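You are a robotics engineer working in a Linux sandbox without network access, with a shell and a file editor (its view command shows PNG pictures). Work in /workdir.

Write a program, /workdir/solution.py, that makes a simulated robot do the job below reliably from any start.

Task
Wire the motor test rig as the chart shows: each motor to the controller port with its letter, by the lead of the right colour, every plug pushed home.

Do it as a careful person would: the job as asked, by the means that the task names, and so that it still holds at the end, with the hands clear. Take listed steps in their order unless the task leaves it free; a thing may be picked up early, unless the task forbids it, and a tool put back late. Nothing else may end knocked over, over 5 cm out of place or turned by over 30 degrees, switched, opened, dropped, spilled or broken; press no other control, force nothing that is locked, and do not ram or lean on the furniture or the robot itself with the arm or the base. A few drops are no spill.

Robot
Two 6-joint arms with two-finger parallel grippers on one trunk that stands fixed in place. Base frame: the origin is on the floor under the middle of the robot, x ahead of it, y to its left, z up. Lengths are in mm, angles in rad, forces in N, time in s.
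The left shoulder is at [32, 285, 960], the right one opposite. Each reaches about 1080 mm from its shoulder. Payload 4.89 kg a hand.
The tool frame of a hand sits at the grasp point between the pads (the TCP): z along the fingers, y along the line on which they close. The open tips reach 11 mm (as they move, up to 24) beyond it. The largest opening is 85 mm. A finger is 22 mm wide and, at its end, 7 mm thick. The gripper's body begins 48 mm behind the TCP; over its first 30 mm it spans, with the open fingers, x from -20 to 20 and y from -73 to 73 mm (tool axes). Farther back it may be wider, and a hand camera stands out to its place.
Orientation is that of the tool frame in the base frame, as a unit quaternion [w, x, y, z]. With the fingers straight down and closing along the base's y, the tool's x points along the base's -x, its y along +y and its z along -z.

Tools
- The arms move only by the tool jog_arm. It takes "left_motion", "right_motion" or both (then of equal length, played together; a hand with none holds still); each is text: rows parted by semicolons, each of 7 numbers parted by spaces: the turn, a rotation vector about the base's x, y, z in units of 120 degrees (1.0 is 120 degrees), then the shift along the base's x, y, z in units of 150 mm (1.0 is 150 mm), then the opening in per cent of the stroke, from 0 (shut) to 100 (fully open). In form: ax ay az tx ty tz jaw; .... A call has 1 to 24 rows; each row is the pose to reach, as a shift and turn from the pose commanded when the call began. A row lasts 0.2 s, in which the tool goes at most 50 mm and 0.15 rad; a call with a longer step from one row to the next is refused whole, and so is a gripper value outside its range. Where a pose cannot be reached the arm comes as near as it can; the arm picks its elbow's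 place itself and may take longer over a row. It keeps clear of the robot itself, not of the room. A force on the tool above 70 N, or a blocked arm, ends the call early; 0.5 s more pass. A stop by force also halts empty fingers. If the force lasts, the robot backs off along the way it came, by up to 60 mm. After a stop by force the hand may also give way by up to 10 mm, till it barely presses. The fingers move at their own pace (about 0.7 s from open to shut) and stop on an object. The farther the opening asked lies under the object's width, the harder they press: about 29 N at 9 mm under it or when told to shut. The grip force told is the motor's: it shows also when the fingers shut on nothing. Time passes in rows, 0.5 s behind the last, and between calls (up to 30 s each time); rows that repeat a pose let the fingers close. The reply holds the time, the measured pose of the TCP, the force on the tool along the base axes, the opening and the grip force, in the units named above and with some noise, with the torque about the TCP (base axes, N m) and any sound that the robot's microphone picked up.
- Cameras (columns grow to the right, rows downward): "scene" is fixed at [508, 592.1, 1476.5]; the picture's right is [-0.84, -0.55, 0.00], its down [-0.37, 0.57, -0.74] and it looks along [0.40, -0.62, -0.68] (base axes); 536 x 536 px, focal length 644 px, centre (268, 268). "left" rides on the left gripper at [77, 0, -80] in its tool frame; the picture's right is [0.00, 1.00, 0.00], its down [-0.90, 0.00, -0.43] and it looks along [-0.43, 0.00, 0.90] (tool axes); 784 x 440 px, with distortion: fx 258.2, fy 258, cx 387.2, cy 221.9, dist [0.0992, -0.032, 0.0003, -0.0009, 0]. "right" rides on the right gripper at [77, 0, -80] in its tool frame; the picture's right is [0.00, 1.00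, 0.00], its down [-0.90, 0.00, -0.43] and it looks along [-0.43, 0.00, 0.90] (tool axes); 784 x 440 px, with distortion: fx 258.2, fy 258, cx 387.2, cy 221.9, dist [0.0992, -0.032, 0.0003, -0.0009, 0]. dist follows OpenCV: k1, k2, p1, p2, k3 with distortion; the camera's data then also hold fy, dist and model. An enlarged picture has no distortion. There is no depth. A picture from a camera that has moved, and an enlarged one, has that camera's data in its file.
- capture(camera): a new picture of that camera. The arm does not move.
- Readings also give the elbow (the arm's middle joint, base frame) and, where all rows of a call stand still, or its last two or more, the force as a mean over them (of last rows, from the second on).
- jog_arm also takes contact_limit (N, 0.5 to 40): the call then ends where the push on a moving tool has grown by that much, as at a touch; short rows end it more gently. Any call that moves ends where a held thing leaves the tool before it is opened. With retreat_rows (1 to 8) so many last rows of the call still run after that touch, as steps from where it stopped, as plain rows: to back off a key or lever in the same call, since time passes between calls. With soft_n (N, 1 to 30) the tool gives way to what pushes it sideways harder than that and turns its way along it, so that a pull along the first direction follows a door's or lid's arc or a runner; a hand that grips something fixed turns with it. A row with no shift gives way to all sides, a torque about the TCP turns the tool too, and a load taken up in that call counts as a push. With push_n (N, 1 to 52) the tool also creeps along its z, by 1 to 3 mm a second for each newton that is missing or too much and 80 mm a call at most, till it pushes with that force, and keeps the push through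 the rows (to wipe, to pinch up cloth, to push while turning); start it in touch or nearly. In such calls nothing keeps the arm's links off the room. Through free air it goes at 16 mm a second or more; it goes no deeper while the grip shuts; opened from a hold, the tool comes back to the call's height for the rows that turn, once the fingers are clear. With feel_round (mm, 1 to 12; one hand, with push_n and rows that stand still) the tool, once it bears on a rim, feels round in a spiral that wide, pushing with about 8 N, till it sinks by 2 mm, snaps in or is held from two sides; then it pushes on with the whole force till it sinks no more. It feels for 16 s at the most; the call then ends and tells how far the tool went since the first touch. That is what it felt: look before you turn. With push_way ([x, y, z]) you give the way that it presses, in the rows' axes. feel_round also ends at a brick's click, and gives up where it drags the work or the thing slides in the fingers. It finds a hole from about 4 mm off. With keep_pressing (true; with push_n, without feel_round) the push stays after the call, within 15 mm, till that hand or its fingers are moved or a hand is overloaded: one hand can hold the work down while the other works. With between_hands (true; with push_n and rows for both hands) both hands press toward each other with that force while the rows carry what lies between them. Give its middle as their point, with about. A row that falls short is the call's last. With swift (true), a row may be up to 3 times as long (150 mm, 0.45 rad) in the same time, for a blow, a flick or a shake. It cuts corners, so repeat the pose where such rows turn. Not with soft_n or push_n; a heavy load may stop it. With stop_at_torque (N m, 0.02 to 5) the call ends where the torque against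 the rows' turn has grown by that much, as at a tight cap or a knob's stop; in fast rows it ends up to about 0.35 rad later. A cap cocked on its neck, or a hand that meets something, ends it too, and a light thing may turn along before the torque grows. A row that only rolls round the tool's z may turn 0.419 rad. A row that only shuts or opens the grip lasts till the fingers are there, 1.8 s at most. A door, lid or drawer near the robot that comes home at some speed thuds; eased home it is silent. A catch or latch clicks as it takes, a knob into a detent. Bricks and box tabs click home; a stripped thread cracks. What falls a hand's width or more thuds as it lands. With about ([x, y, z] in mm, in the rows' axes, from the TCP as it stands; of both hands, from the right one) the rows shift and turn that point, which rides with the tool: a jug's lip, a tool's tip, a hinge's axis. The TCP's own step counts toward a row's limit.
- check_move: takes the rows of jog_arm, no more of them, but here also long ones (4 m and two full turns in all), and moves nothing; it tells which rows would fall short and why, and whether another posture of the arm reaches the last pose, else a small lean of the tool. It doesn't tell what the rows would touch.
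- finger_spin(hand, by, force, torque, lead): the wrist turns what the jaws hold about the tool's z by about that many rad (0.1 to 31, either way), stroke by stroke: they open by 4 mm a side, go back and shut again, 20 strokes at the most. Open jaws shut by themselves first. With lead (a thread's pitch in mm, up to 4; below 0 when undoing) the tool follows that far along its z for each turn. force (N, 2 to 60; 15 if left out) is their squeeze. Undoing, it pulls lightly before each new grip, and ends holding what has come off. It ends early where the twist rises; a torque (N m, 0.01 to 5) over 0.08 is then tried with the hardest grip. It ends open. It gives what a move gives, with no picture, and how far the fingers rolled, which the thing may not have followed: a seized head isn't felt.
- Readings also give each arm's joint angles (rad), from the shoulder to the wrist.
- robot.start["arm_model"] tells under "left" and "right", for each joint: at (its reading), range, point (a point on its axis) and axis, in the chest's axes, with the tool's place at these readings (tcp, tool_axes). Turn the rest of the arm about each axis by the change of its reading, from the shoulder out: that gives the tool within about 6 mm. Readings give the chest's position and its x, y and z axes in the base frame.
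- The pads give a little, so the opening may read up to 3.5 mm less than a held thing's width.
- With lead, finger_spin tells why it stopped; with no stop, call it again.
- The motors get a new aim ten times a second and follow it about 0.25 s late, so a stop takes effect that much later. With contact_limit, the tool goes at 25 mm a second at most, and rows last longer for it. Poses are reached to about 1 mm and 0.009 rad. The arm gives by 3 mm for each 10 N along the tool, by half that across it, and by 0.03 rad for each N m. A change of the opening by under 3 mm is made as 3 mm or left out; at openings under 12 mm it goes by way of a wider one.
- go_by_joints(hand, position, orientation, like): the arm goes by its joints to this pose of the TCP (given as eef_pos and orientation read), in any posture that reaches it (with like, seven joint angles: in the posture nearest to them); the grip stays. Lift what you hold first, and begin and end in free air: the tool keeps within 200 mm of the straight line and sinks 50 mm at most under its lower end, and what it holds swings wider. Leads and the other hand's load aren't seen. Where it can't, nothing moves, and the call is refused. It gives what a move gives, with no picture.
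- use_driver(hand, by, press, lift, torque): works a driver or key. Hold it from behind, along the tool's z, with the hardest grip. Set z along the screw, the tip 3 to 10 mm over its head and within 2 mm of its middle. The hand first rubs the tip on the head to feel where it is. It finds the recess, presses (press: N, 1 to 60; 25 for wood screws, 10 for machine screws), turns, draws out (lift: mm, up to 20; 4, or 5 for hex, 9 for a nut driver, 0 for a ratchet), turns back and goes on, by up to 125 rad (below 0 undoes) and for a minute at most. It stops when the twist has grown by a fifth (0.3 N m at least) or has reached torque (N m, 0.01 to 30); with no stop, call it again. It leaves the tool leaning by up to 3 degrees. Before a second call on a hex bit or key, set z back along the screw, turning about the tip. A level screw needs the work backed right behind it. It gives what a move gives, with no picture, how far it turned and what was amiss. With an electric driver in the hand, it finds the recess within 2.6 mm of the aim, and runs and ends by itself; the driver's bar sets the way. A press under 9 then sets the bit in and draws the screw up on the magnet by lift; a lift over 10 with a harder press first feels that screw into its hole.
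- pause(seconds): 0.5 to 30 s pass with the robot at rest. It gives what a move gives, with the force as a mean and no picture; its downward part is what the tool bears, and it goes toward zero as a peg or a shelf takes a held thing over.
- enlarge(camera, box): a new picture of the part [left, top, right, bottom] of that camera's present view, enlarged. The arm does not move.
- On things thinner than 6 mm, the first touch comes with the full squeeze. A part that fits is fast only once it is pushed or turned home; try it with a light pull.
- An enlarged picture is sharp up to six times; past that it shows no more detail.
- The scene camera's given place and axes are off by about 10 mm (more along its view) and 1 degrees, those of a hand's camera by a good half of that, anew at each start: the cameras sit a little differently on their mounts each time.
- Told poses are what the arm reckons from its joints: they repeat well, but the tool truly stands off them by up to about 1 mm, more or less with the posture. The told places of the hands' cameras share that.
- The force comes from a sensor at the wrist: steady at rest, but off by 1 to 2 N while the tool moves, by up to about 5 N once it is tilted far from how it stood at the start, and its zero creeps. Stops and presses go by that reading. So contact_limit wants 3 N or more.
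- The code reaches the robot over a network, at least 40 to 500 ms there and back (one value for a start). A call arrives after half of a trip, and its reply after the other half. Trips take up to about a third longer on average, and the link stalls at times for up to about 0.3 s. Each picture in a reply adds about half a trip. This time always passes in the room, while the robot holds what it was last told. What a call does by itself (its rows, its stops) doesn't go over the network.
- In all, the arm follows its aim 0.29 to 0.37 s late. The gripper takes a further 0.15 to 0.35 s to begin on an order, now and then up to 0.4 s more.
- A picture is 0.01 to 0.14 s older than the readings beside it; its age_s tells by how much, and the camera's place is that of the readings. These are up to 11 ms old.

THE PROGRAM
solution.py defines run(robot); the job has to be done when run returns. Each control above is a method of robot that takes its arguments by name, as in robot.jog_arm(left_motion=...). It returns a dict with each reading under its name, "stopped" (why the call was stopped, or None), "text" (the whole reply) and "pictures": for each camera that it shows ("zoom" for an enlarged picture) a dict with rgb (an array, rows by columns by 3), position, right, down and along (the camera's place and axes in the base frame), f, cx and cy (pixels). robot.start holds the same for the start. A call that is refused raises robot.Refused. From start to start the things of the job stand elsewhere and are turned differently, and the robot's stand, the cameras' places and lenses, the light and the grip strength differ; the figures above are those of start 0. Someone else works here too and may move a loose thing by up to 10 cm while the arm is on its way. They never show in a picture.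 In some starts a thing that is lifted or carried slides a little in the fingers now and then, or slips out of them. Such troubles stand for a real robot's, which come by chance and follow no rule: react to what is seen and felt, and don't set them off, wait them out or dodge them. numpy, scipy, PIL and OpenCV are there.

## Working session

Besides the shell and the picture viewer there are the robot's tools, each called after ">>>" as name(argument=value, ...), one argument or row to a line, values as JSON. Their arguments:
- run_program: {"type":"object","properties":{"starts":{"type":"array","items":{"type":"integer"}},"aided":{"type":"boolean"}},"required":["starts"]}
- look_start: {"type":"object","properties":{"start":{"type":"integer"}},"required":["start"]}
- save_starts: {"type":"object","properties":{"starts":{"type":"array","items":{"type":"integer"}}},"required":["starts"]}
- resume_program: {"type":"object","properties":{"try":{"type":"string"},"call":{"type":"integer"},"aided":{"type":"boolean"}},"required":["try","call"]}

Start 0 reads:
clock: 0.0
left_eef_pos: [528.3, 186.9, 1056.8]
left_orientation: [0.001, 0.0, 1.0, 0.0]
left_ft_force: [0.2, 0.0, 0.0]
left_ft_torque: [-0.01, 0.04, -0.01]
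left_finger_gap: 85.2
left_finger_force: 0.1
left_joint angles: [0.202, 0.054, 0.0, 1.737, 1.792, 1.571, 0.204]
left_elbow: [80.8, 409.0, 1384.1]
right_eef_pos: [503.8, -322.6, 1022.7]
right_orientation: [0.0, 0.0, 1.0, 0.0]
right_ft_force: [-0.1, 0.0, 0.1]
right_ft_torque: [0.0, -0.02, 0.0]
right_finger_gap: 85.2
right_finger_force: 0.0
right_joint angles: [-0.084, -0.093, 0.0, 1.97, 1.878, 1.571, -0.084]
right_elbow: [21.0, -410.0, 1383.1]
chest position: [-0.1, -0.0, 959.9]
chest axes: [[1.0, 0.0, 0.0], [0.0, 1.0, 0.0], [0.0, 0.0, 1.0]]
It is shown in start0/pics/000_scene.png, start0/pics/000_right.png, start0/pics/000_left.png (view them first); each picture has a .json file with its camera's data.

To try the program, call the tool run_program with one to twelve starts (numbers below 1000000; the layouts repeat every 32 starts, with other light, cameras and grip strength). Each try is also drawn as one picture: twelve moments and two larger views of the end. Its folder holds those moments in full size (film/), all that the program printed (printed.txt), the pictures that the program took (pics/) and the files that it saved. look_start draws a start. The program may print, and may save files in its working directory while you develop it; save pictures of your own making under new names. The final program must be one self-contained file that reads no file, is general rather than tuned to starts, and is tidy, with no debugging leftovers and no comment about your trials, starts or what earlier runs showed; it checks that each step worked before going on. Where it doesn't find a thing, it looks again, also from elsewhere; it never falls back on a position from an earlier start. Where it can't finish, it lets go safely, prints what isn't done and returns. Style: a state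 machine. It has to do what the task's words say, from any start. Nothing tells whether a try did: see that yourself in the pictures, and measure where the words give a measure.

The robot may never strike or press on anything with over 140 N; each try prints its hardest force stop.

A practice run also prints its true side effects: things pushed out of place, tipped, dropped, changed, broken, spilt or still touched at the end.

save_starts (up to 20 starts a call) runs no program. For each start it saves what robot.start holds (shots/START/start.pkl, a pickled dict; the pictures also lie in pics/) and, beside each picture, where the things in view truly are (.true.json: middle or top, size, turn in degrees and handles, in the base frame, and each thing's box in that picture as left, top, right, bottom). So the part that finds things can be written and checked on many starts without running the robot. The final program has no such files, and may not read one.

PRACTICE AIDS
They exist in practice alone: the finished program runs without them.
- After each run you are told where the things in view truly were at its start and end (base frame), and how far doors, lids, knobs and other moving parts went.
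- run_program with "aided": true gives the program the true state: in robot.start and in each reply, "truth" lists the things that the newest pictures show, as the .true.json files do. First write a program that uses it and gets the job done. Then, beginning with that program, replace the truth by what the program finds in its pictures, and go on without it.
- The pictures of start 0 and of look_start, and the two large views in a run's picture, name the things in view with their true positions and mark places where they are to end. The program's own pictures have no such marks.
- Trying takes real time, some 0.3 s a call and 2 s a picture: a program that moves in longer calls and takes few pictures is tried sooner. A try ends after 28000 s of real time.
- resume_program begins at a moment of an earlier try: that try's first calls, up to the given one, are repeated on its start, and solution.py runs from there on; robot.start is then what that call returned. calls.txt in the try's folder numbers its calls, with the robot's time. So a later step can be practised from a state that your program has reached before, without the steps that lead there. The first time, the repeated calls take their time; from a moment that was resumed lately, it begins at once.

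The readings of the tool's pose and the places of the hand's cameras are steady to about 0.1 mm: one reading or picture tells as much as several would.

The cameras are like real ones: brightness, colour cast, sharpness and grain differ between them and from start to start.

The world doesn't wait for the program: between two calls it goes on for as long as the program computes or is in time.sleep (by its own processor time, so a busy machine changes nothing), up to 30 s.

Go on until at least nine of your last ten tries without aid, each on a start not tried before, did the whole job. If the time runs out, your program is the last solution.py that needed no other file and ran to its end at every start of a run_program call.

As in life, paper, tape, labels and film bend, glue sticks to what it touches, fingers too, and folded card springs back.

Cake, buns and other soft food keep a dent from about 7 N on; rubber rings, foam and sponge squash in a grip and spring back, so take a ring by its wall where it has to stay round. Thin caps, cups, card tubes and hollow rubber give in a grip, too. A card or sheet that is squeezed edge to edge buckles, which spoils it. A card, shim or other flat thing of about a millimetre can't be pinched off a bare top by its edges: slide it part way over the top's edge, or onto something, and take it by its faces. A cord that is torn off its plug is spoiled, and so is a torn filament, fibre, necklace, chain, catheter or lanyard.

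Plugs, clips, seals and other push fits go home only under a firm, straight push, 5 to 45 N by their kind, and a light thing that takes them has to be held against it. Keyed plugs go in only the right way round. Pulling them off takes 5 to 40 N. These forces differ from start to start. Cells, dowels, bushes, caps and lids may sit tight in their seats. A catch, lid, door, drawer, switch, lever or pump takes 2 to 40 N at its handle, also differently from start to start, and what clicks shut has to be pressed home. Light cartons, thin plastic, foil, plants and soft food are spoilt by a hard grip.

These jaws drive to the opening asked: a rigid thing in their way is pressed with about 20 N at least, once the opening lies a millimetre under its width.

```bash
cd /workdir; ls -laR . | head -50; cat start0/pics/*.json; nproc; free -g; python3 -V
```

```text
.:
total 16
drwxr-xr-x  4 agent agent 4096 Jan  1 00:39 .
drwxr-xr-x 22 root  root  4096 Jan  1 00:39 ..
drwxr-xr-x  2 agent agent 4096 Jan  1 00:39 pics
drwxr-xr-x  3 agent agent 4096 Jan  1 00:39 start0

./pics:
total 8
drwxr-xr-x 2 agent agent 4096 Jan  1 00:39 .
drwxr-xr-x 4 agent agent 4096 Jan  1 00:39 ..

./start0:
total 12
drwxr-xr-x 3 agent agent 4096 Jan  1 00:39 .
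drwxr-xr-x 4 agent agent 4096 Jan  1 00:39 ..
drwxr-xr-x 2 agent agent 4096 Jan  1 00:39 pics

./start0/pics:
total 1348
drwxr-xr-x 2 agent agent   4096 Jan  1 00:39 .
drwxr-xr-x 3 agent agent   4096 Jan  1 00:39 ..
-rw-r--r-- 1 agent agent    270 Jan  1  1970 000_left.json
-rw-r--r-- 1 agent agent 418945 Jan  1  1970 000_left.png
-rw-r--r-- 1 agent agent    271 Jan  1  1970 000_right.json
-rw-r--r-- 1 agent agent 425872 Jan  1  1970 000_right.png
-rw-r--r-- 1 agent agent    197 Jan  1  1970 000_scene.json
-rw-r--r-- 1 agent agent 511704 Jan  1  1970 000_scene.png
{"position": [451.3, 185.7, 1137.0], "right": [-0.001, 1.0, 0.0013], "down": [0.9018, 0.0003, 0.4322], "along": [0.4322, 0.0016, -0.9018], "f": 258.2, "cx": 387.2, "cy": 221.9, "fy": 258.0, "dist": [0.0992, -0.032, 0.0003, -0.0009, 0], "model": "radial", "age_s": 0.049}{"position": [426.8, -323.8, 1102.5], "right": [-0.0005, 1.0, 0.0008], "down": [0.9026, 0.0002, 0.4304], "along": [0.4304, 0.001, -0.9026], "f": 258.2, "cx": 387.2, "cy": 221.9, "fy": 258.0, "dist": [0.0992, -0.032, 0.0003, -0.0009, 0], "model": "radial", "age_s": 0.041}{"position": [508.0, 592.1, 1476.5], "right": [-0.8363, -0.5482, 0.0], "down": [-0.3707, 0.5656, -0.7367], "along": [0.4039, -0.6161, -0.6762], "f": 644.5, "cx": 268.0, "cy": 268.0, "age_s": 0.092}2
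               total        used        free      shared  buff/cache   available
Mem:               3           0           3           0           0           3
Swap:              0           0           0
Python 3.13.15
```

View /workdir/start0/pics/000_scene.png

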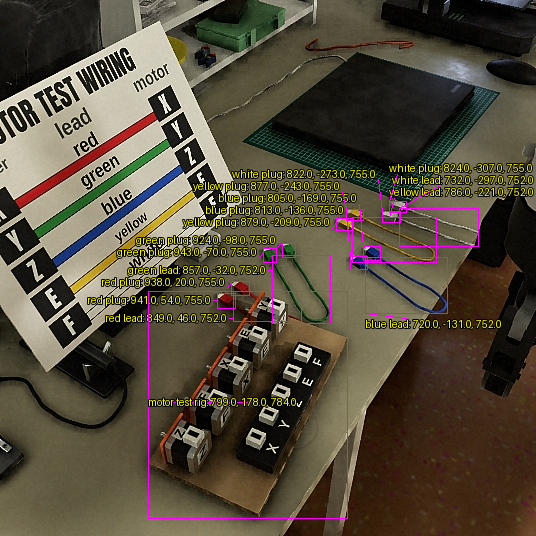

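View /workdir/start0/pics/000_left.png

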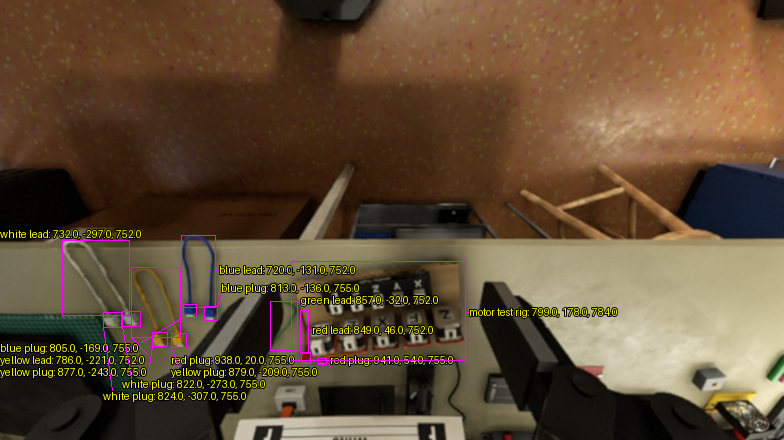

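View /workdir/start0/pics/000_right.png

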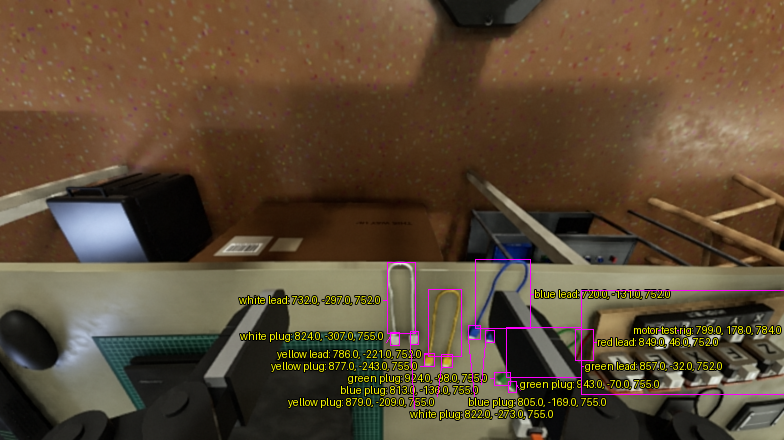

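>>> save_starts(
  starts=[0,1,2,3,4,5,6,7,8,9,10,11,12,13,14,15],
)

```text
shots/0: start.pkl, pics/000_scene.true.json, pics/000_right.true.json, pics/000_left.true.json
shots/1: start.pkl, pics/000_scene.true.json, pics/000_right.true.json, pics/000_left.true.json
shots/2: start.pkl, pics/000_scene.true.json, pics/000_right.true.json, pics/000_left.true.json
shots/3: start.pkl, pics/000_scene.true.json, pics/000_right.true.json, pics/000_left.true.json
shots/4: start.pkl, pics/000_scene.true.json, pics/000_right.true.json, pics/000_left.true.json
shots/5: start.pkl, pics/000_scene.true.json, pics/000_right.true.json, pics/000_left.true.json
shots/6: start.pkl, pics/000_scene.true.json, pics/000_right.true.json, pics/000_left.true.json
shots/7: start.pkl, pics/000_scene.true.json, pics/000_right.true.json, pics/000_left.true.json
shots/8: start.pkl, pics/000_scene.true.json, pics/000_right.true.json, pics/000_left.true.json
shots/9: start.pkl, pics/000_scene.true.json, pics/000_right.true.json, pics/000_left.true.json
shots/10: start.pkl, pics/000_scene.true.json, pics/000_right.true.json, pics/000_left.true.json
shots/11: start.pkl, pics/000_scene.true.json, pics/000_right.true.json, pics/000_left.true.json
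shots/12: start.pkl, pics/000_scene.true.json, pics/000_right.true.json, pics/000_left.true.json
shots/13: start.pkl, pics/000_scene.true.json, pics/000_right.true.json, pics/000_left.true.json
shots/14: start.pkl, pics/000_scene.true.json, pics/000_right.true.json, pics/000_left.true.json
shots/15: start.pkl, pics/000_scene.true.json, pics/000_right.true.json, pics/000_left.true.json
```

>>> save_starts(
  starts=[16,17,18,19,20,21,22,23,24,25,26,27,28,29,30,31],
)

```text
shots/16: start.pkl, pics/000_scene.true.json, pics/000_right.true.json, pics/000_left.true.json
shots/17: start.pkl, pics/000_scene.true.json, pics/000_right.true.json, pics/000_left.true.json
shots/18: start.pkl, pics/000_scene.true.json, pics/000_right.true.json, pics/000_left.true.json
shots/19: start.pkl, pics/000_scene.true.json, pics/000_right.true.json, pics/000_left.true.json
shots/20: start.pkl, pics/000_scene.true.json, pics/000_right.true.json, pics/000_left.true.json
shots/21: start.pkl, pics/000_scene.true.json, pics/000_right.true.json, pics/000_left.true.json
shots/22: start.pkl, pics/000_scene.true.json, pics/000_right.true.json, pics/000_left.true.json
shots/23: start.pkl, pics/000_scene.true.json, pics/000_right.true.json, pics/000_left.true.json
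shots/24: start.pkl, pics/000_scene.true.json, pics/000_right.true.json, pics/000_left.true.json
shots/25: start.pkl, pics/000_scene.true.json, pics/000_right.true.json, pics/000_left.true.json
shots/26: start.pkl, pics/000_scene.true.json, pics/000_right.true.json, pics/000_left.true.json
shots/27: start.pkl, pics/000_scene.true.json, pics/000_right.true.json, pics/000_left.true.json
shots/28: start.pkl, pics/000_scene.true.json, pics/000_right.true.json, pics/000_left.true.json
shots/29: start.pkl, pics/000_scene.true.json, pics/000_right.true.json, pics/000_left.true.json
shots/30: start.pkl, pics/000_scene.true.json, pics/000_right.true.json, pics/000_left.true.json
shots/31: start.pkl, pics/000_scene.true.json, pics/000_right.true.json, pics/000_left.true.json
```

```bash
cd /workdir; ls shots/0 shots/0/pics; cat shots/0/pics/000_scene.true.json; python3 -c "
import pickle
d=pickle.load(open('shots/0/start.pkl','rb'))
for k,v in d.items():
    if k=='pictures':
        for c,p in v.items(): print(c,{a:(b if a!='rgb' else b.shape) for a,b in p.items()})
    else: print(k,repr(v))
"; pip list 2>/dev/null; fc-list | head -30
```

```text
shots/0:
pics
start.pkl

shots/0/pics:
000_left.json
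000_left.png
000_left.true.json
000_right.json
000_right.png
000_right.true.json
000_scene.json
000_scene.png
000_scene.true.json
{"time_s": 0.0, "things": [{"name": "red lead", "centre": [849.0, 46.0, 752.0], "corners": [[926.0, 56.0, 755.0], [786.0, 62.0, 752.0], [786.0, 38.0, 752.0], [923.0, 22.0, 755.0]], "top_z": 755.0, "box": [233, 291, 301, 321]}, {"name": "red plug", "centre": [941.0, 54.0, 755.0], "size": [10.0, 15.0, 25.0], "yaw": -6.0, "tilt": 92, "foot_top_z": [750.0, 761.0], "box": [217, 293, 235, 308]}, {"name": "red plug", "centre": [938.0, 20.0, 755.0], "size": [10.0, 15.0, 25.0], "yaw": -6.0, "tilt": 90, "foot_top_z": [750.0, 760.0], "box": [231, 281, 249, 295]}, {"name": "green lead", "centre": [857.0, -32.0, 752.0], "corners": [[930.0, -61.0, 755.0], [809.0, 15.0, 752.0], [796.0, -10.0, 752.0], [911.0, -89.0, 755.0]], "top_z": 755.0, "box": [272, 255, 330, 323]}, {"name": "green plug", "centre": [943.0, -70.0, 755.0], "size": [10.0, 15.0, 25.0], "yaw": -43.0, "tilt": 90, "foot_top_z": [750.0, 760.0], "box": [263, 248, 276, 262]}, {"name": "green plug", "centre": [924.0, -98.0, 755.0], "size": [10.0, 15.0, 25.0], "yaw": -25.0, "tilt": 90, "foot_top_z": [750.0, 760.0], "box": [282, 243, 295, 257]}, {"name": "blue lead", "centre": [720.0, -131.0, 752.0], "corners": [[798.0, -132.0, 755.0], [664.0, -105.0, 752.0], [657.0, -129.0, 752.0], [790.0, -165.0, 755.0]], "top_z": 755.0, "box": [365, 257, 447, 313]}, {"name": "blue plug", "centre": [813.0, -136.0, 755.0], "size": [10.0, 15.0, 25.0], "yaw": -3.0, "tilt": 90, "foot_top_z": [750.0, 760.0], "box": [350, 256, 367, 269]}, {"name": "blue plug", "centre": [805.0, -169.0, 755.0], "size": [10.0, 15.0, 25.0], "yaw": -13.0, "tilt": 90, "foot_top_z": [750.0, 760.0], "box": [363, 246, 380, 260]}, {"name": "yellow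 lead", "centre": [786.0, -221.0, 752.0], "corners": [[863.0, -208.0, 755.0], [721.0, -204.0, 752.0], [719.0, -229.0, 752.0], [861.0, -242.0, 755.0]], "top_z": 755.0, "box": [352, 217, 436, 262]}, {"name": "yellow plug", "centre": [879.0, -209.0, 755.0], "size": [10.0, 15.0, 25.0], "yaw": 1.0, "tilt": 90, "foot_top_z": [750.0, 760.0], "box": [336, 218, 353, 230]}, {"name": "yellow plug", "centre": [877.0, -243.0, 755.0], "size": [10.0, 15.0, 25.0], "yaw": -5.0, "tilt": 90, "foot_top_z": [750.0, 760.0], "box": [346, 209, 363, 220]}, {"name": "white lead", "centre": [732.0, -297.0, 752.0], "corners": [[809.0, -308.0, 755.0], [806.0, -275.0, 755.0], [664.0, -290.0, 752.0], [670.0, -318.0, 752.0]], "top_z": 755.0, "box": [399, 208, 478, 246]}, {"name": "white plug", "centre": [822.0, -273.0, 755.0], "size": [10.0, 15.0, 25.0], "yaw": 4.0, "tilt": 90, "foot_top_z": [750.0, 760.0], "box": [382, 211, 400, 222]}, {"name": "white plug", "centre": [824.0, -307.0, 755.0], "size": [10.0, 15.0, 25.0], "yaw": 2.0, "tilt": 90, "foot_top_z": [750.0, 760.0], "box": [389, 201, 406, 212]}, {"name": "motor test rig", "centre": [799.0, 178.0, 784.0], "size": [290.0, 150.0, 66.0], "yaw": -82.0, "tilt": 0, "foot_top_z": [750.0, 818.0], "box": [148, 291, 347, 518]}]}stopped None
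text 'clock: 0.0\nleft_eef_pos: [528.3, 186.9, 1056.8]\nleft_orientation: [0.001, 0.0, 1.0, 0.0]\nleft_ft_force: [0.2, 0.0, 0.0]\nleft_ft_torque: [-0.01, 0.04, -0.01]\nleft_finger_gap: 85.2\nleft_finger_force: 0.1\nleft_joint angles: [0.202, 0.054, 0.0, 1.737, 1.792, 1.571, 0.204]\nleft_elbow: [80.8, 409.0, 1384.1]\nright_eef_pos: [503.8, -322.6, 1022.7]\nright_orientation: [0.0, 0.0, 1.0, 0.0]\nright_ft_force: [-0.1, 0.0, 0.1]\nright_ft_torque: [0.0, -0.02, 0.0]\nright_finger_gap: 85.2\nright_finger_force: 0.0\nright_joint angles: [-0.084, -0.093, 0.0, 1.97, 1.878, 1.571, -0.084]\nright_elbow: [21.0, -410.0, 1383.1]\nchest position: [-0.1, -0.0, 959.9]\nchest axes: [[1.0, 0.0, 0.0], [0.0, 1.0, 0.0], [0.0, 0.0, 1.0]]'
clock 0.0
left_eef_pos [528.3, 186.9, 1056.8]
left_orientation [0.001, 0.0, 1.0, 0.0]
left_ft_force [0.2, 0.0, 0.0]
left_ft_torque [-0.01, 0.04, -0.01]
left_finger_gap 85.2
left_finger_force 0.1
left_joint angles [0.202, 0.054, 0.0, 1.737, 1.792, 1.571, 0.204]
left_elbow [80.8, 409.0, 1384.1]
right_eef_pos [503.8, -322.6, 1022.7]
right_orientation [0.0, 0.0, 1.0, 0.0]
right_ft_force [-0.1, 0.0, 0.1]
right_ft_torque [0.0, -0.02, 0.0]
right_finger_gap 85.2
right_finger_force 0.0
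right_joint angles [-0.084, -0.093, 0.0, 1.97, 1.878, 1.571, -0.084]
right_elbow [21.0, -410.0, 1383.1]
chest position [-0.1, -0.0, 959.9]
chest axes [[1.0, 0.0, 0.0], [0.0, 1.0, 0.0], [0.0, 0.0, 1.0]]
scene {'position': array([ 508. ,  592.1, 1476.5]), 'right': array([-0.8363, -0.5482,  0.    ]), 'down': array([-0.3707,  0.5656, -0.7367]), 'along': array([ 0.4039, -0.6161, -0.6762]), 'f': 644.5, 'cx': 268.0, 'cy': 268.0, 'age_s': 0.092, 'rgb': (536, 536, 3)}
right {'position': array([ 426.8, -323.8, 1102.5]), 'right': array([-5.e-04,  1.e+00,  8.e-04]), 'down': array([9.026e-01, 2.000e-04, 4.304e-01]), 'along': array([ 0.4304,  0.001 , -0.9026]), 'f': 258.2, 'cx': 387.2, 'cy': 221.9, 'fy': 258.0, 'dist': array([ 0.0992, -0.032 ,  0.0003, -0.0009,  0.    ]), 'model': 'radial', 'age_s': 0.041, 'rgb': (440, 784, 3)}
left {'position': array([ 451.3,  185.7, 1137. ]), 'right': array([-0.001 ,  1.    ,  0.0013]), 'down': array([9.018e-01, 3.000e-04, 4.322e-01]), 'along': array([ 0.4322,  0.0016, -0.9018]), 'f': 258.2, 'cx': 387.2, 'cy': 221.9, 'fy': 258.0, 'dist': array([ 0.0992, -0.032 ,  0.0003, -0.0009,  0.    ]), 'model': 'radial', 'age_s': 0.049, 'rgb': (440, 784, 3)}
arm_model {'left': {'at': [0.20333, 0.05411, 0.00017, 1.73678, 1.79228, 1.57132, 0.20333], 'range': [[-2.96706, 2.96706], [-1.65806, 1.95477], [0.0, 0.0], [0.03491, 2.86234], [-1.15192, 4.76475], [-2.96706, 2.96706], [-3.05433, 3.05433]], 'point': [[60.0, 420.0, 0.0], [32.1, 284.8, 0.0], [32.1, 284.8, 0.0], [81.1, 408.5, 424.4], [455.7, 331.3, 338.8], [430.1, 206.9, 338.8], [528.2, 186.7, 239.0]], 'axis': [[0.0, 0.0, -1.0], [0.2019, 0.9794, 0.0], [0.0, 0.0, 0.0], [0.2019, 0.9794, 0.0], [-0.2019, -0.9794, 0.0], [0.9794, -0.2019, 0.0015], [-0.0016, -0.0002, 1.0]], 'slides': [False, False, False, False, False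, False, False], 'tcp': [528.4, 186.7, 96.9], 'tool_axes': [[-1.0, -0.0001, -0.0016], [-0.0001, 1.0, 0.0002], [0.0016, 0.0002, -1.0]]}, 'right': {'at': [-0.0836, -0.09338, 0.0, 1.97065, 1.87728, 1.57062, -0.0836], 'range': [[-2.96706, 2.96706], [-1.65806, 1.95477], [0.0, 0.0], [0.03491, 2.86234], [-1.15192, 4.76475], [-2.96706, 2.96706], [-3.05433, 3.05433]], 'point': [[60.0, -420.0, 0.0], [71.5, -282.5, 0.0], [71.5, -282.5, 0.0], [21.1, -409.7, 423.1], [393.5, -440.9, 304.9], [404.1, -314.4, 304.9], [503.8, -322.7, 204.9]], 'axis': [[0.0, 0.0, 1.0], [0.0835, 0.9965, 0.0], [0.0, 0.0, 0.0], [0.0835, 0.9965, 0.0], [-0.0835, -0.9965, 0.0], [-0.9965, 0.0835, 0.0], [0.0, 0.0001, -1.0]], 'slides': [False, False, False, False, False, False, False], 'tcp': [503.8, -322.7, 62.8], 'tool_axes': [[-1.0, 0.0001, 0.0], [0.0001, 1.0, 0.0001], [0.0, 0.0001, -1.0]]}}bash: fc-list: command not found
```

View /workdir/v/sc0.jpg

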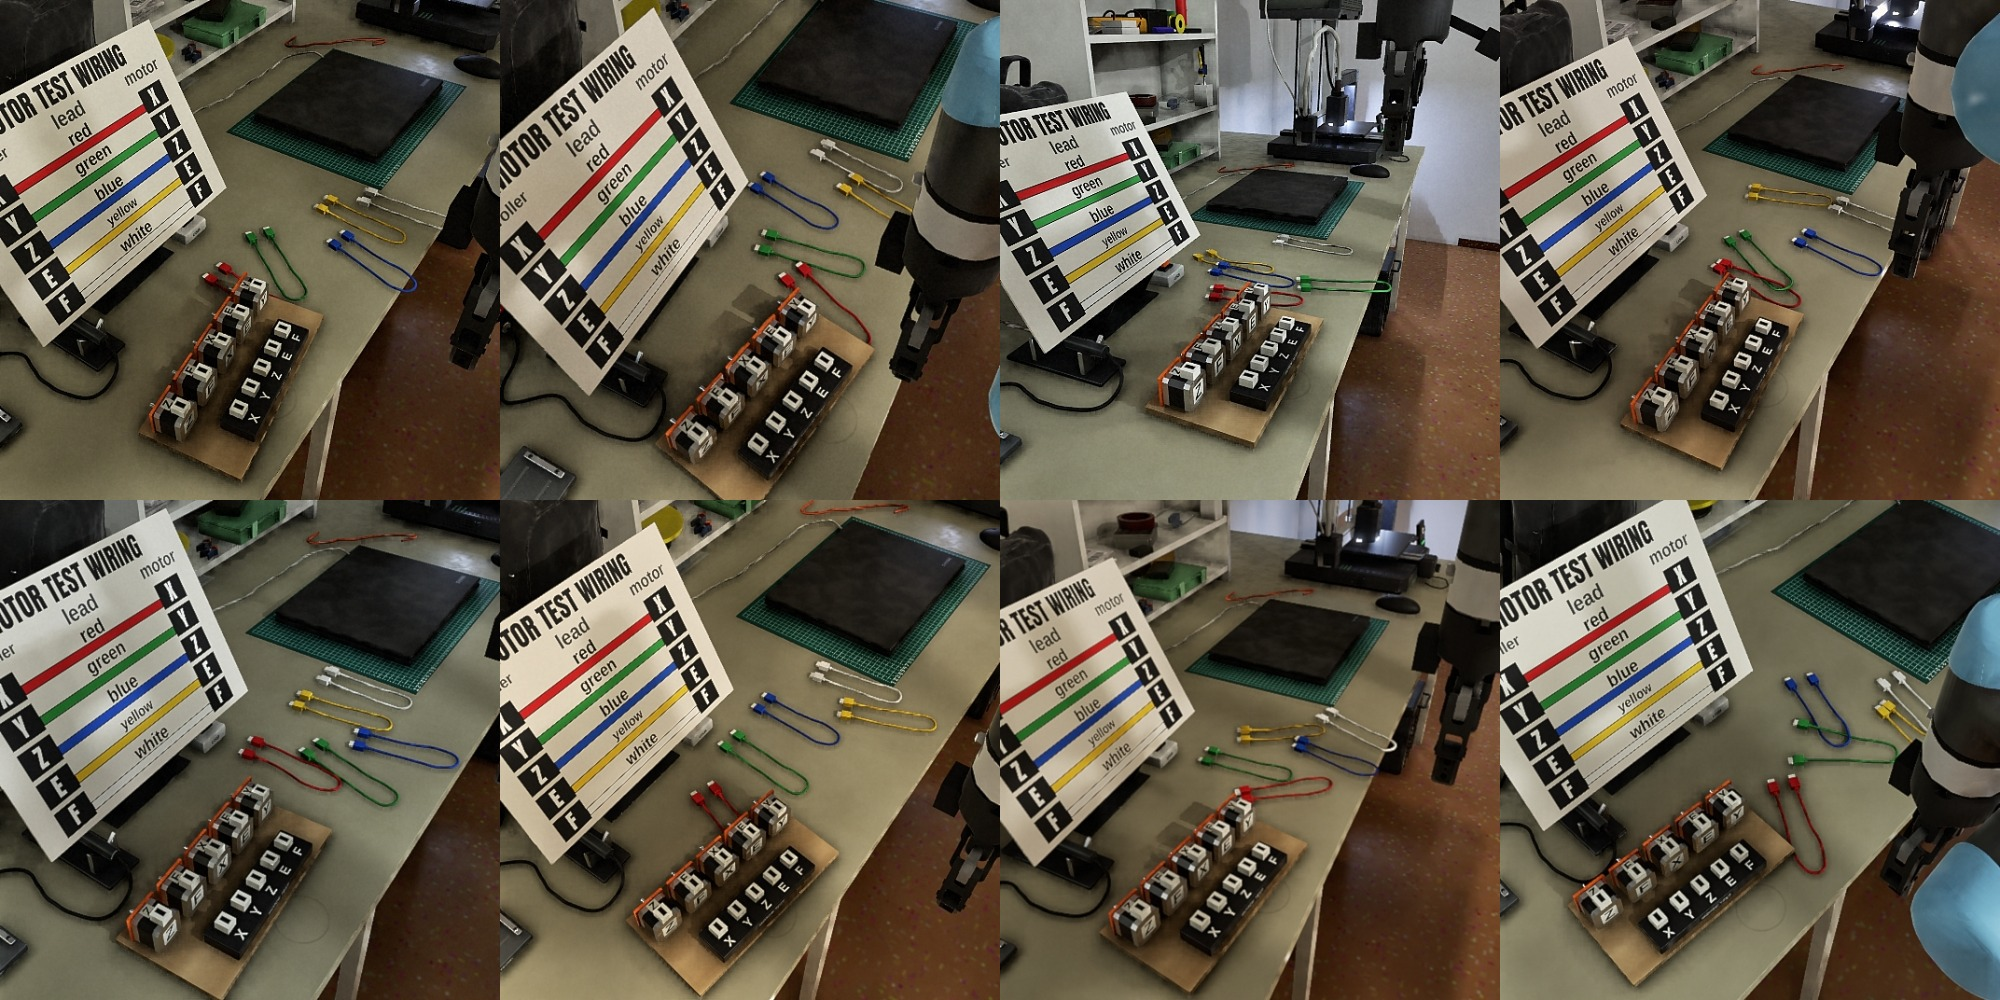

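```bash
cd /workdir; cat > tr.py <<'E'
import json,pickle,numpy as np
def truth(s):
    T={}
    for c in ('scene','left','right'):
        for t in json.load(open(f'shots/{s}/pics/000_{c}.true.json'))['things']:
            T[(t['name'],tuple(t['centre']))]=t
    return list(T.values())
if __name__=='__main__':
  for s in range(32):
    T=truth(s)
    r=[t for t in T if 'rig' in t['name']][0]
    d=pickle.load(open(f'shots/{s}/start.pkl','rb'))
    print(s,'rig',r['centre'],r['yaw'],r['size'],'|',' '.join(f"{t['name'][0]}({t['centre'][0]:.0f},{t['centre'][1]:.0f},{t['yaw']:.0f}{'' if abs(t['tilt']-90)<4 and t['centre'][2]<757 else ' t%d z%d'%(t['tilt'],t['centre'][2])})" for t in T if 'plug' in t['name']), set(t['name'] for t in T if 'plug' not in t['name'] and 'lead' not in t['name'] and 'rig' not in t['name']) or '', d['chest position'][2])
E
python3 tr.py
```

```text
0 rig [799.0, 178.0, 784.0] -82.0 [290.0, 150.0, 66.0] | r(941,54,-6) r(938,20,-6) g(943,-70,-43) g(924,-98,-25) b(813,-136,-3) b(805,-169,-13) y(879,-209,1) y(877,-243,-5) w(822,-273,4) w(824,-307,2)  959.9
1 rig [824.0, 196.0, 784.0] -100.0 [290.0, 150.0, 66.0] | r(890,11,-150) r(876,-20,-37) g(949,-25,-1) g(954,-59,16) b(1025,-142,-11) b(1018,-176,-8) y(887,-210,-10) y(879,-243,-16) w(964,-270,-17) w(958,-303,-4)  960.0
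2 rig [706.0, 215.0, 783.0] -91.0 [290.0, 150.0, 66.0] | r(832,65,14) r(840,32,27) g(691,-30,8) g(702,-62,-16) b(874,-27,-5) b(873,-61,-26) y(937,-77,-26) y(920,-107,-84) w(804,-212,-7) w(804,-246,6)  960.0
3 rig [810.0, 187.0, 783.0] -85.0 [290.0, 150.0, 66.0] | r(927,7,-42) r(924,-10,-179 t86 z755) g(949,-69,-113) g(934,-100,-57) b(836,-129,-7) b(832,-163,-4) y(985,-216,23) y(996,-248,17) w(820,-261,1) w(818,-295,-5)  960.1
4 rig [791.0, 292.0, 783.0] -86.0 [290.0, 150.0, 66.0] | r(918,74,11) r(923,41,12) g(840,20,-17) g(833,-13,-4) b(782,-43,15) b(790,-76,18) y(917,-78,13) y(922,-112,7) w(917,-170,-5) w(918,-204,8)  959.9
5 rig [854.0, 232.0, 784.0] -98.0 [290.0, 150.0, 66.0] | r(1001,140,120) r(991,108,-16) g(1030,27,-11) g(1027,-7,2) b(1035,-82,0) b(1035,-116,4) y(899,-159,21) y(911,-191,24) w(992,-217,-5) w(998,-250,15)  960.0
6 rig [811.0, 161.0, 783.0] -98.0 [290.0, 150.0, 66.0] | r(850,-26,44) r(863,-46,58) g(963,-92,-163) g(967,-126,6) b(823,-206,-99) b(827,-231,-5) y(929,-184,33) y(944,-214,29) w(817,-323,-14) w(806,-355,-12)  959.9
7 rig [896.0, 327.0, 784.0] -94.0 [290.0, 150.0, 66.0] | r(911,124,113) r(893,95,17) g(917,60,49) g(960,-4,-154 t86 z755) b(1035,-62,-104) b(1014,-98,-115) y(879,-119,-23) y(879,-135,-15) w(915,-172,-26) w(906,-205,-8)  960.0
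8 rig [715.0, 235.0, 784.0] -80.0 [290.0, 150.0, 66.0] | r(875,143,39) r(879,110,11) g(838,32,5) g(845,-2,18) b(942,-77,-18) b(931,-109,-15) y(876,-154,-25) y(860,-184,-30) w(913,-219,-15) w(908,-252,-2)  960.0
9 rig [844.0, 262.0, 783.0] -90.0 [290.0, 150.0, 66.0] | r(924,52,-55) r(926,23,-167) g(873,-33,-14) g(871,-50,60) b(802,-94,23) b(818,-124,3) y(941,-74,15) y(947,-108,7) w(959,-218,-11) w(956,-252,2)  960.1
10 rig [786.0, 212.0, 783.0] -93.0 [290.0, 150.0, 66.0] | r(762,30,14) r(772,-2,28) g(831,-60,71) g(805,-137,-80 t97 z763) b(875,-42,-52) b(895,-69,-9) y(971,-184,67) y(960,-214,53) w(967,-273,-39) w(949,-301,-26)  960.2
11 rig [868.0, 272.0, 783.0] -90.0 [290.0, 150.0, 66.0] | r(870,43,-89) r(850,14,147) g(933,-14,-82) g(905,-63,-129 t90 z758) b(1030,-128,-21) b(1020,-160,-11) y(1008,-37,-8) y(1007,-72,112) w(898,-219,14) w(910,-251,27)  960.0
12 rig [830.0, 272.0, 783.0] -102.0 [290.0, 150.0, 66.0] | r(943,52,-17) r(934,19,0) g(971,-24,-24) g(961,-54,-16) b(910,-86,161 t86 z755) b(904,-114,-1) y(1038,-86,-12) y(1032,-119,-22) w(944,-213,-65) w(957,-244,-131)  960.1
13 rig [878.0, 337.0, 783.0] -86.0 [290.0, 150.0, 66.0] | r(1026,148,-6) r(1022,114,8) g(1021,78,1) g(1026,44,14) b(890,-35,-6) b(889,-69,4) y(1024,-61,-162) y(1034,-93,167) w(942,-122,-11) w(937,-155,1)  960.0
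14 rig [763.0, 243.0, 784.0] -78.0 [290.0, 150.0, 66.0] | r(879,49,-57) r(861,20,-32) g(927,-40,11) g(934,-73,13) b(816,-101,26) b(819,-135,-4) y(934,-157,-18) y(918,-186,-45) w(750,-221,24) w(768,-250,37)  960.1
15 rig [805.0, 152.0, 784.0] -104.0 [290.0, 150.0, 66.0] | r(971,3,-32) r(955,-27,-35) g(934,-77,-31) g(920,-108,-15) b(1059,-189,10) b(1062,-223,17) y(931,-180,18) y(946,-228,-165 t86 z755) w(847,-314,-10) w(845,-348,3)  959.9
16 rig [737.0, 233.0, 783.0] -90.0 [290.0, 150.0, 66.0] | r(721,-3,10) r(729,-36,-19) g(835,2,6) g(828,-31,-45) b(854,-73,7) b(860,-107,18) y(937,-164,21) y(947,-196,15) w(838,-264,3) w(843,-297,16)  960.1
17 rig [719.0, 218.0, 783.0] -106.0 [290.0, 150.0, 66.0] | r(692,-5,17) r(705,-37,5) g(868,-47,-7) g(867,-81,6) b(909,-155,27) b(926,-184,36) y(737,-198,18) y(748,-230,14) w(842,-268,155) w(829,-300,-42)  959.8
18 rig [826.0, 279.0, 783.0] -100.0 [290.0, 150.0, 66.0] | r(794,82,16) r(804,50,0) g(966,-7,0) g(970,-40,13) b(995,-112,65) b(1015,-140,29) y(864,-165,13) y(859,-198,-9) w(934,-220,-11) w(928,-253,-9)  960.0
19 rig [865.0, 257.0, 783.0] -97.0 [290.0, 150.0, 66.0] | r(920,43,21) r(931,11,34) g(857,-66,6) g(862,-100,-8) b(1053,-90,14) b(1063,-122,28) y(1039,-173,-123) y(1058,-202,4) w(919,-218,51) w(914,-251,0)  960.2
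20 rig [870.0, 262.0, 783.0] -80.0 [290.0, 150.0, 66.0] | r(872,39,-32) r(855,10,-15) g(941,60,116) g(977,19,128) b(981,-59,172) b(979,-76,25) y(1073,-168,-41) y(1055,-196,-14) w(1003,-210,0) w(1006,-244,13)  960.0
21 rig [806.0, 359.0, 783.0] -77.0 [290.0, 150.0, 66.0] | r(951,185,-7) r(946,151,6) g(967,110,-20) g(959,77,-7) b(835,-1,6) b(838,-35,9) y(1040,-40,16) y(1049,-73,20) w(989,-120,41) w(1005,-148,-153)  959.8
22 rig [807.0, 320.0, 783.0] -89.0 [290.0, 150.0, 66.0] | r(833,105,30) r(849,75,43) g(937,51,23) g(955,22,43) b(965,-69,140) b(977,-101,9) y(895,-97,35) y(892,-131,-2) w(903,-171,1) w(907,-205,14)  960.1Traceback (most recent call last):
  File "/workdir/tr.py", line 11, in <module>
    r=[t for t in T if 'rig' in t['name']][0]
      ~~~~~~~~~~~~~~~~~~~~~~~~~~~~~~~~~~~~^^^
IndexError: list index out of range
```

View /workdir/v/sc2.jpg

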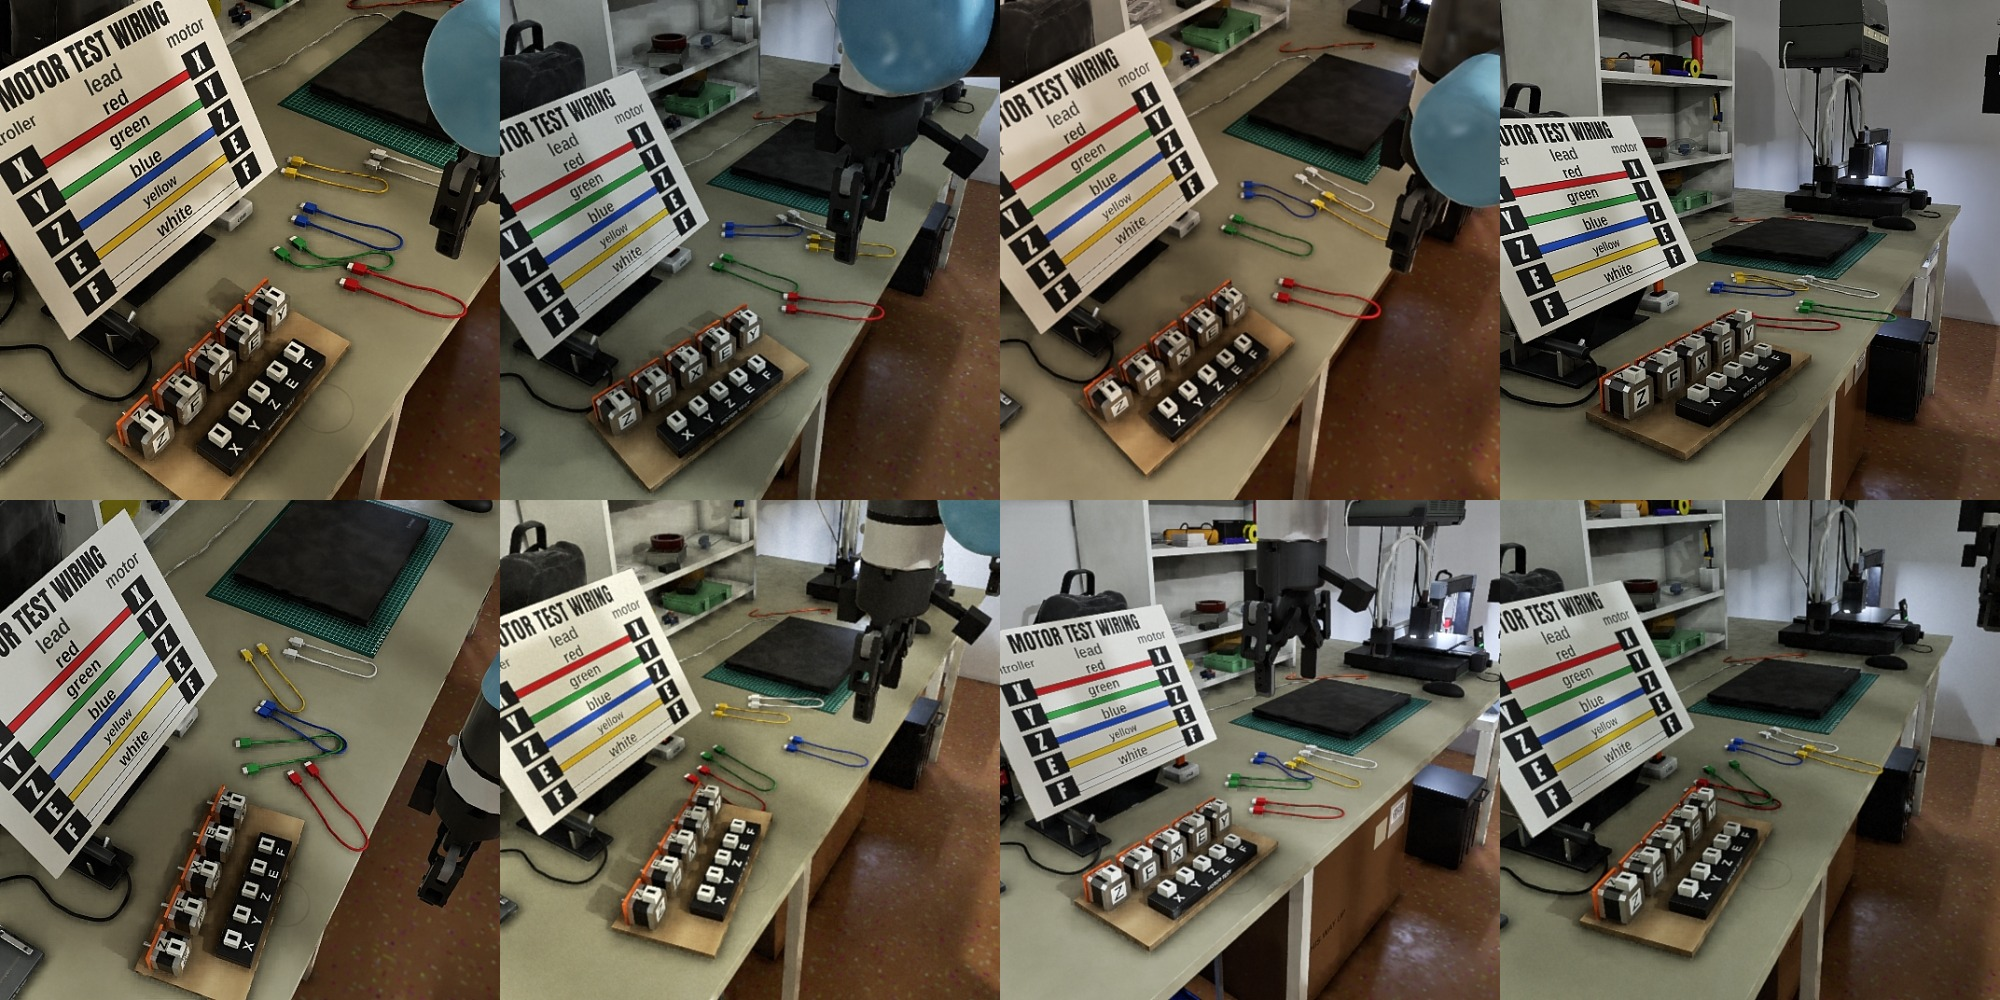

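```bash
cd /workdir; cat > base.py <<'E'
import math
import numpy as np
import cv2
from scipy.spatial.transform import Rotation as Rot

def unit(v):
    v = np.asarray(v, float)
    return v / (np.linalg.norm(v) + 1e-12)

def qmat(q):
    return Rot.from_quat([q[1], q[2], q[3], q[0]]).as_matrix()

def rot(axis, ang):
    return Rot.from_rotvec(unit(axis) * ang).as_matrix()

DOWN = np.diag([-1.0, 1.0, -1.0])

class Bot:
    def __init__(s, robot):
        s.r = robot
        s.last = robot.start
        s.cmd = {h: [np.array(s.last[h + '_eef_pos']), qmat(s.last[h + '_orientation']), min(100, s.last[h+'_finger_gap']/.85)] for h in ('left', 'right')}
    def move(s, h, p, R=None, jaw=None, step=45, astep=0.14, hold=0, **kw):
        p0, R0, j0 = s.cmd[h]
        p = np.array(p, float); R = R0 if R is None else R; jaw = j0 if jaw is None else jaw
        rv = Rot.from_matrix(R @ R0.T).as_rotvec()
        n = max(1, math.ceil(np.linalg.norm(p - p0) / step), math.ceil(np.linalg.norm(rv) / astep))
        if n + hold > 24:
            s.move(h, (p + p0) / 2, Rot.from_rotvec(rv / 2).as_matrix() @ R0, jaw, step, astep, **kw)
            return s.move(h, p, R, jaw, step, astep, hold, **kw)
        rows = [np.r_[rv * min(1, i / n) / math.radians(120), (p - p0) * min(1, i / n) / 150, jaw] for i in range(1, n + 1 + hold)]
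        s.last = s.r.jog_arm(**{h + '_motion': '; '.join(' '.join('%.5f' % x for x in r) for r in rows)}, **kw)
        s.cmd[h] = [p, R, jaw]
        print(h, np.round(p, 1), '->', s.last[h + '_eef_pos'], s.last[h + '_ft_force'], s.last[h+'_finger_gap'], s.last['stopped'], s.last['clock'])
        return s.last
E
cat base.py > solution.py; cat >> solution.py <<'E'
import pickle
def run(robot):
    b = Bot(robot)
    out = {}
    def zoom(name, cam, box):
        r = robot.enlarge(camera=cam, box=box); out[name] = r['pictures']['zoom']
        print(name, out[name]['rgb'].shape, out[name]['f'], out[name]['cx'], out[name]['cy'], r['clock'])
    T = rot([0,1,0], 0.44) @ DOWN
    r = b.move('left', [760, 178, 950], T)
    print(r['text']); print(r.keys(), r['pictures'].keys())
    r = robot.capture(camera='left'); out['rig'] = r['pictures']['left']; print(r['text'])
    zoom('rigz', 'left', [190, 40, 590, 280])
    zoom('rigz2', 'left', [330, 100, 460, 230])
    zoom('rigz3', 'left', [0, 0, 784, 440])
    b.move('left', [800, 178, 880], DOWN)
    zoom('rigz4', 'left', [240, 100, 540, 320])
    b.move('left', [600, 300, 1000], DOWN)
    b.move('right', [790, -150, 860], T)
    r = robot.capture(camera='right'); out['leads'] = r['pictures']['right']
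    zoom('plug', 'right', [330, 150, 460, 280])
    b.move('right', [810, -150, 790], DOWN)
    zoom('plug2', 'right', [290, 190, 490, 390])
    b.move('right', [810, -150, 900], DOWN)
    b.move('right', [810, -150, 900], rot([0,0,1], 1.57) @ DOWN)
    b.move('right', [810, -150, 790])
    zoom('plug3', 'right', [290, 190, 490, 390])
    b.move('right', [810, -150, 900])
    pickle.dump(out, open('probe1.pkl', 'wb'))
E
```

```text
(no output)
```

>>> run_program(
  starts=[0],
  aided=true,
)

```text
start 0: the program crashed; ended at 2 s after 3 calls; force stops 0; side effects: none; picture: runs/003_start0/film.png
truly, at the start (base frame, mm): red lead middle [849.0, 46.0, 752.0]; red plug middle [941.0, 54.0, 755.0], turned -6.0 degrees; red plug middle [938.0, 20.0, 755.0], turned -6.0 degrees; green lead middle [857.0, -32.0, 752.0]; green plug middle [943.0, -70.0, 755.0], turned -43.0 degrees; green plug middle [924.0, -98.0, 755.0], turned -25.0 degrees; blue lead middle [720.0, -131.0, 752.0]; blue plug middle [813.0, -136.0, 755.0], turned -3.0 degrees; blue plug middle [805.0, -169.0, 755.0], turned -13.0 degrees; yellow lead middle [786.0, -221.0, 752.0]; yellow plug middle [879.0, -209.0, 755.0], turned 1.0 degrees; yellow plug middle [877.0, -243.0, 755.0], turned -5.0 degrees; white lead middle [732.0, -297.0, 752.0]; white plug middle [822.0, -273.0, 755.0], turned 4.0 degrees; white plug middle [824.0, -307.0, 755.0], turned 2.0 degrees; motor test rig middle [799.0, 178.0, 784.0], turned -82.0 degrees
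truly, at the end (base frame, mm): red lead middle [849.0, 46.0, 752.0]; red plug middle [941.0, 54.0, 755.0], turned -6.0 degrees; red plug middle [938.0, 20.0, 755.0], turned -6.0 degrees; green lead middle [857.0, -32.0, 752.0]; green plug middle [943.0, -70.0, 755.0], turned -43.0 degrees; green plug middle [924.0, -98.0, 755.0], turned -25.0 degrees; blue lead middle [720.0, -131.0, 752.0]; blue plug middle [813.0, -136.0, 755.0], turned -3.0 degrees; blue plug middle [805.0, -169.0, 755.0], turned -13.0 degrees; yellow lead middle [786.0, -221.0, 752.0]; yellow plug middle [879.0, -209.0, 755.0], turned 1.0 degrees; yellow plug middle [877.0, -243.0, 755.0], turned -5.0 degrees; white lead middle [732.0, -297.0, 752.0]; white plug middle [822.0, -273.0, 755.0], turned 4.0 degrees; white plug middle [824.0, -307.0, 755.0], turned 2.0 degrees; motor test rig middle [799.0, 178.0, 784.0], turned -82.0 degrees
left [760. 178. 950.] -> [760.1, 177.7, 950.1] [-0.3, -0.2, -0.7] 85.2 None 1.9
clock: 1.9
left_eef_pos: [760.1, 177.7, 950.1]
left_orientation: [-0.218, 0.001, 0.976, -0.002]
left_ft_force: [-0.3, -0.2, -0.7]
left_ft_torque: [0.02, 0.02, -0.02]
left_finger_gap: 85.2
left_finger_force: 0.1
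left_joint angles: [0.131, 0.948, 0.0, 0.613, 1.126, 1.511, 0.115]
left_elbow: [400.8, 368.0, 1208.0]
right_eef_pos: [503.7, -322.7, 1022.8]
right_orientation: [0.0, 0.0, 1.0, 0.0]
right_ft_force: [0.0, -0.3, 0.2]
right_ft_torque: [0.04, 0.02, -0.01]
right_finger_gap: 85.2
right_finger_force: 0.1
right_joint angles: [-0.084, -0.094, 0.0, 1.97, 1.878, 1.571, -0.084]
right_elbow: [21.0, -410.0, 1383.1]
left joints allow a turn about the tool's z of: [3.142, -2.793]
chest position: [-0.1, -0.1, 959.9]
chest axes: [[1.0, -0.0001, 0.0], [0.0001, 1.0, 0.0001], [0.0, -0.0001, 1.0]]
dict_keys(['stopped', 'text', 'clock', 'left_eef_pos', 'left_orientation', 'left_ft_force', 'left_ft_torque', 'left_finger_gap', 'left_finger_force', 'left_joint angles', 'left_elbow', 'right_eef_pos', 'right_orientation', 'right_ft_force', 'right_ft_torque', 'right_finger_gap', 'right_finger_force', 'right_joint angles', 'right_elbow', "left joints allow a turn about the tool's z of", 'chest position', 'chest axes', 'truth', 'pictures']) dict_keys([])
taken
Traceback (most recent call last):
  File "solution.py", line 47, in run
    zoom('rigz', 'left', [190, 40, 590, 280])
    ~~~~^^^^^^^^^^^^^^^^^^^^^^^^^^^^^^^^^^^^^
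  File "solution.py", line 42, in zoom
    print(name, out[name]['rgb'].shape, out[name]['f'], out[name]['cx'], out[name]['cy'], r['clock'])
                                                                                          ~^^^^^^^^^
KeyError: 'clock'
```

```bash
cd /workdir; sed -i "s/, r\['clock'\])$/)/" solution.py; grep -n "clock" solution.py
```

```text
34:        print(h, np.round(p, 1), '->', s.last[h + '_eef_pos'], s.last[h + '_ft_force'], s.last[h+'_finger_gap'], s.last['stopped'], s.last['clock'])
```

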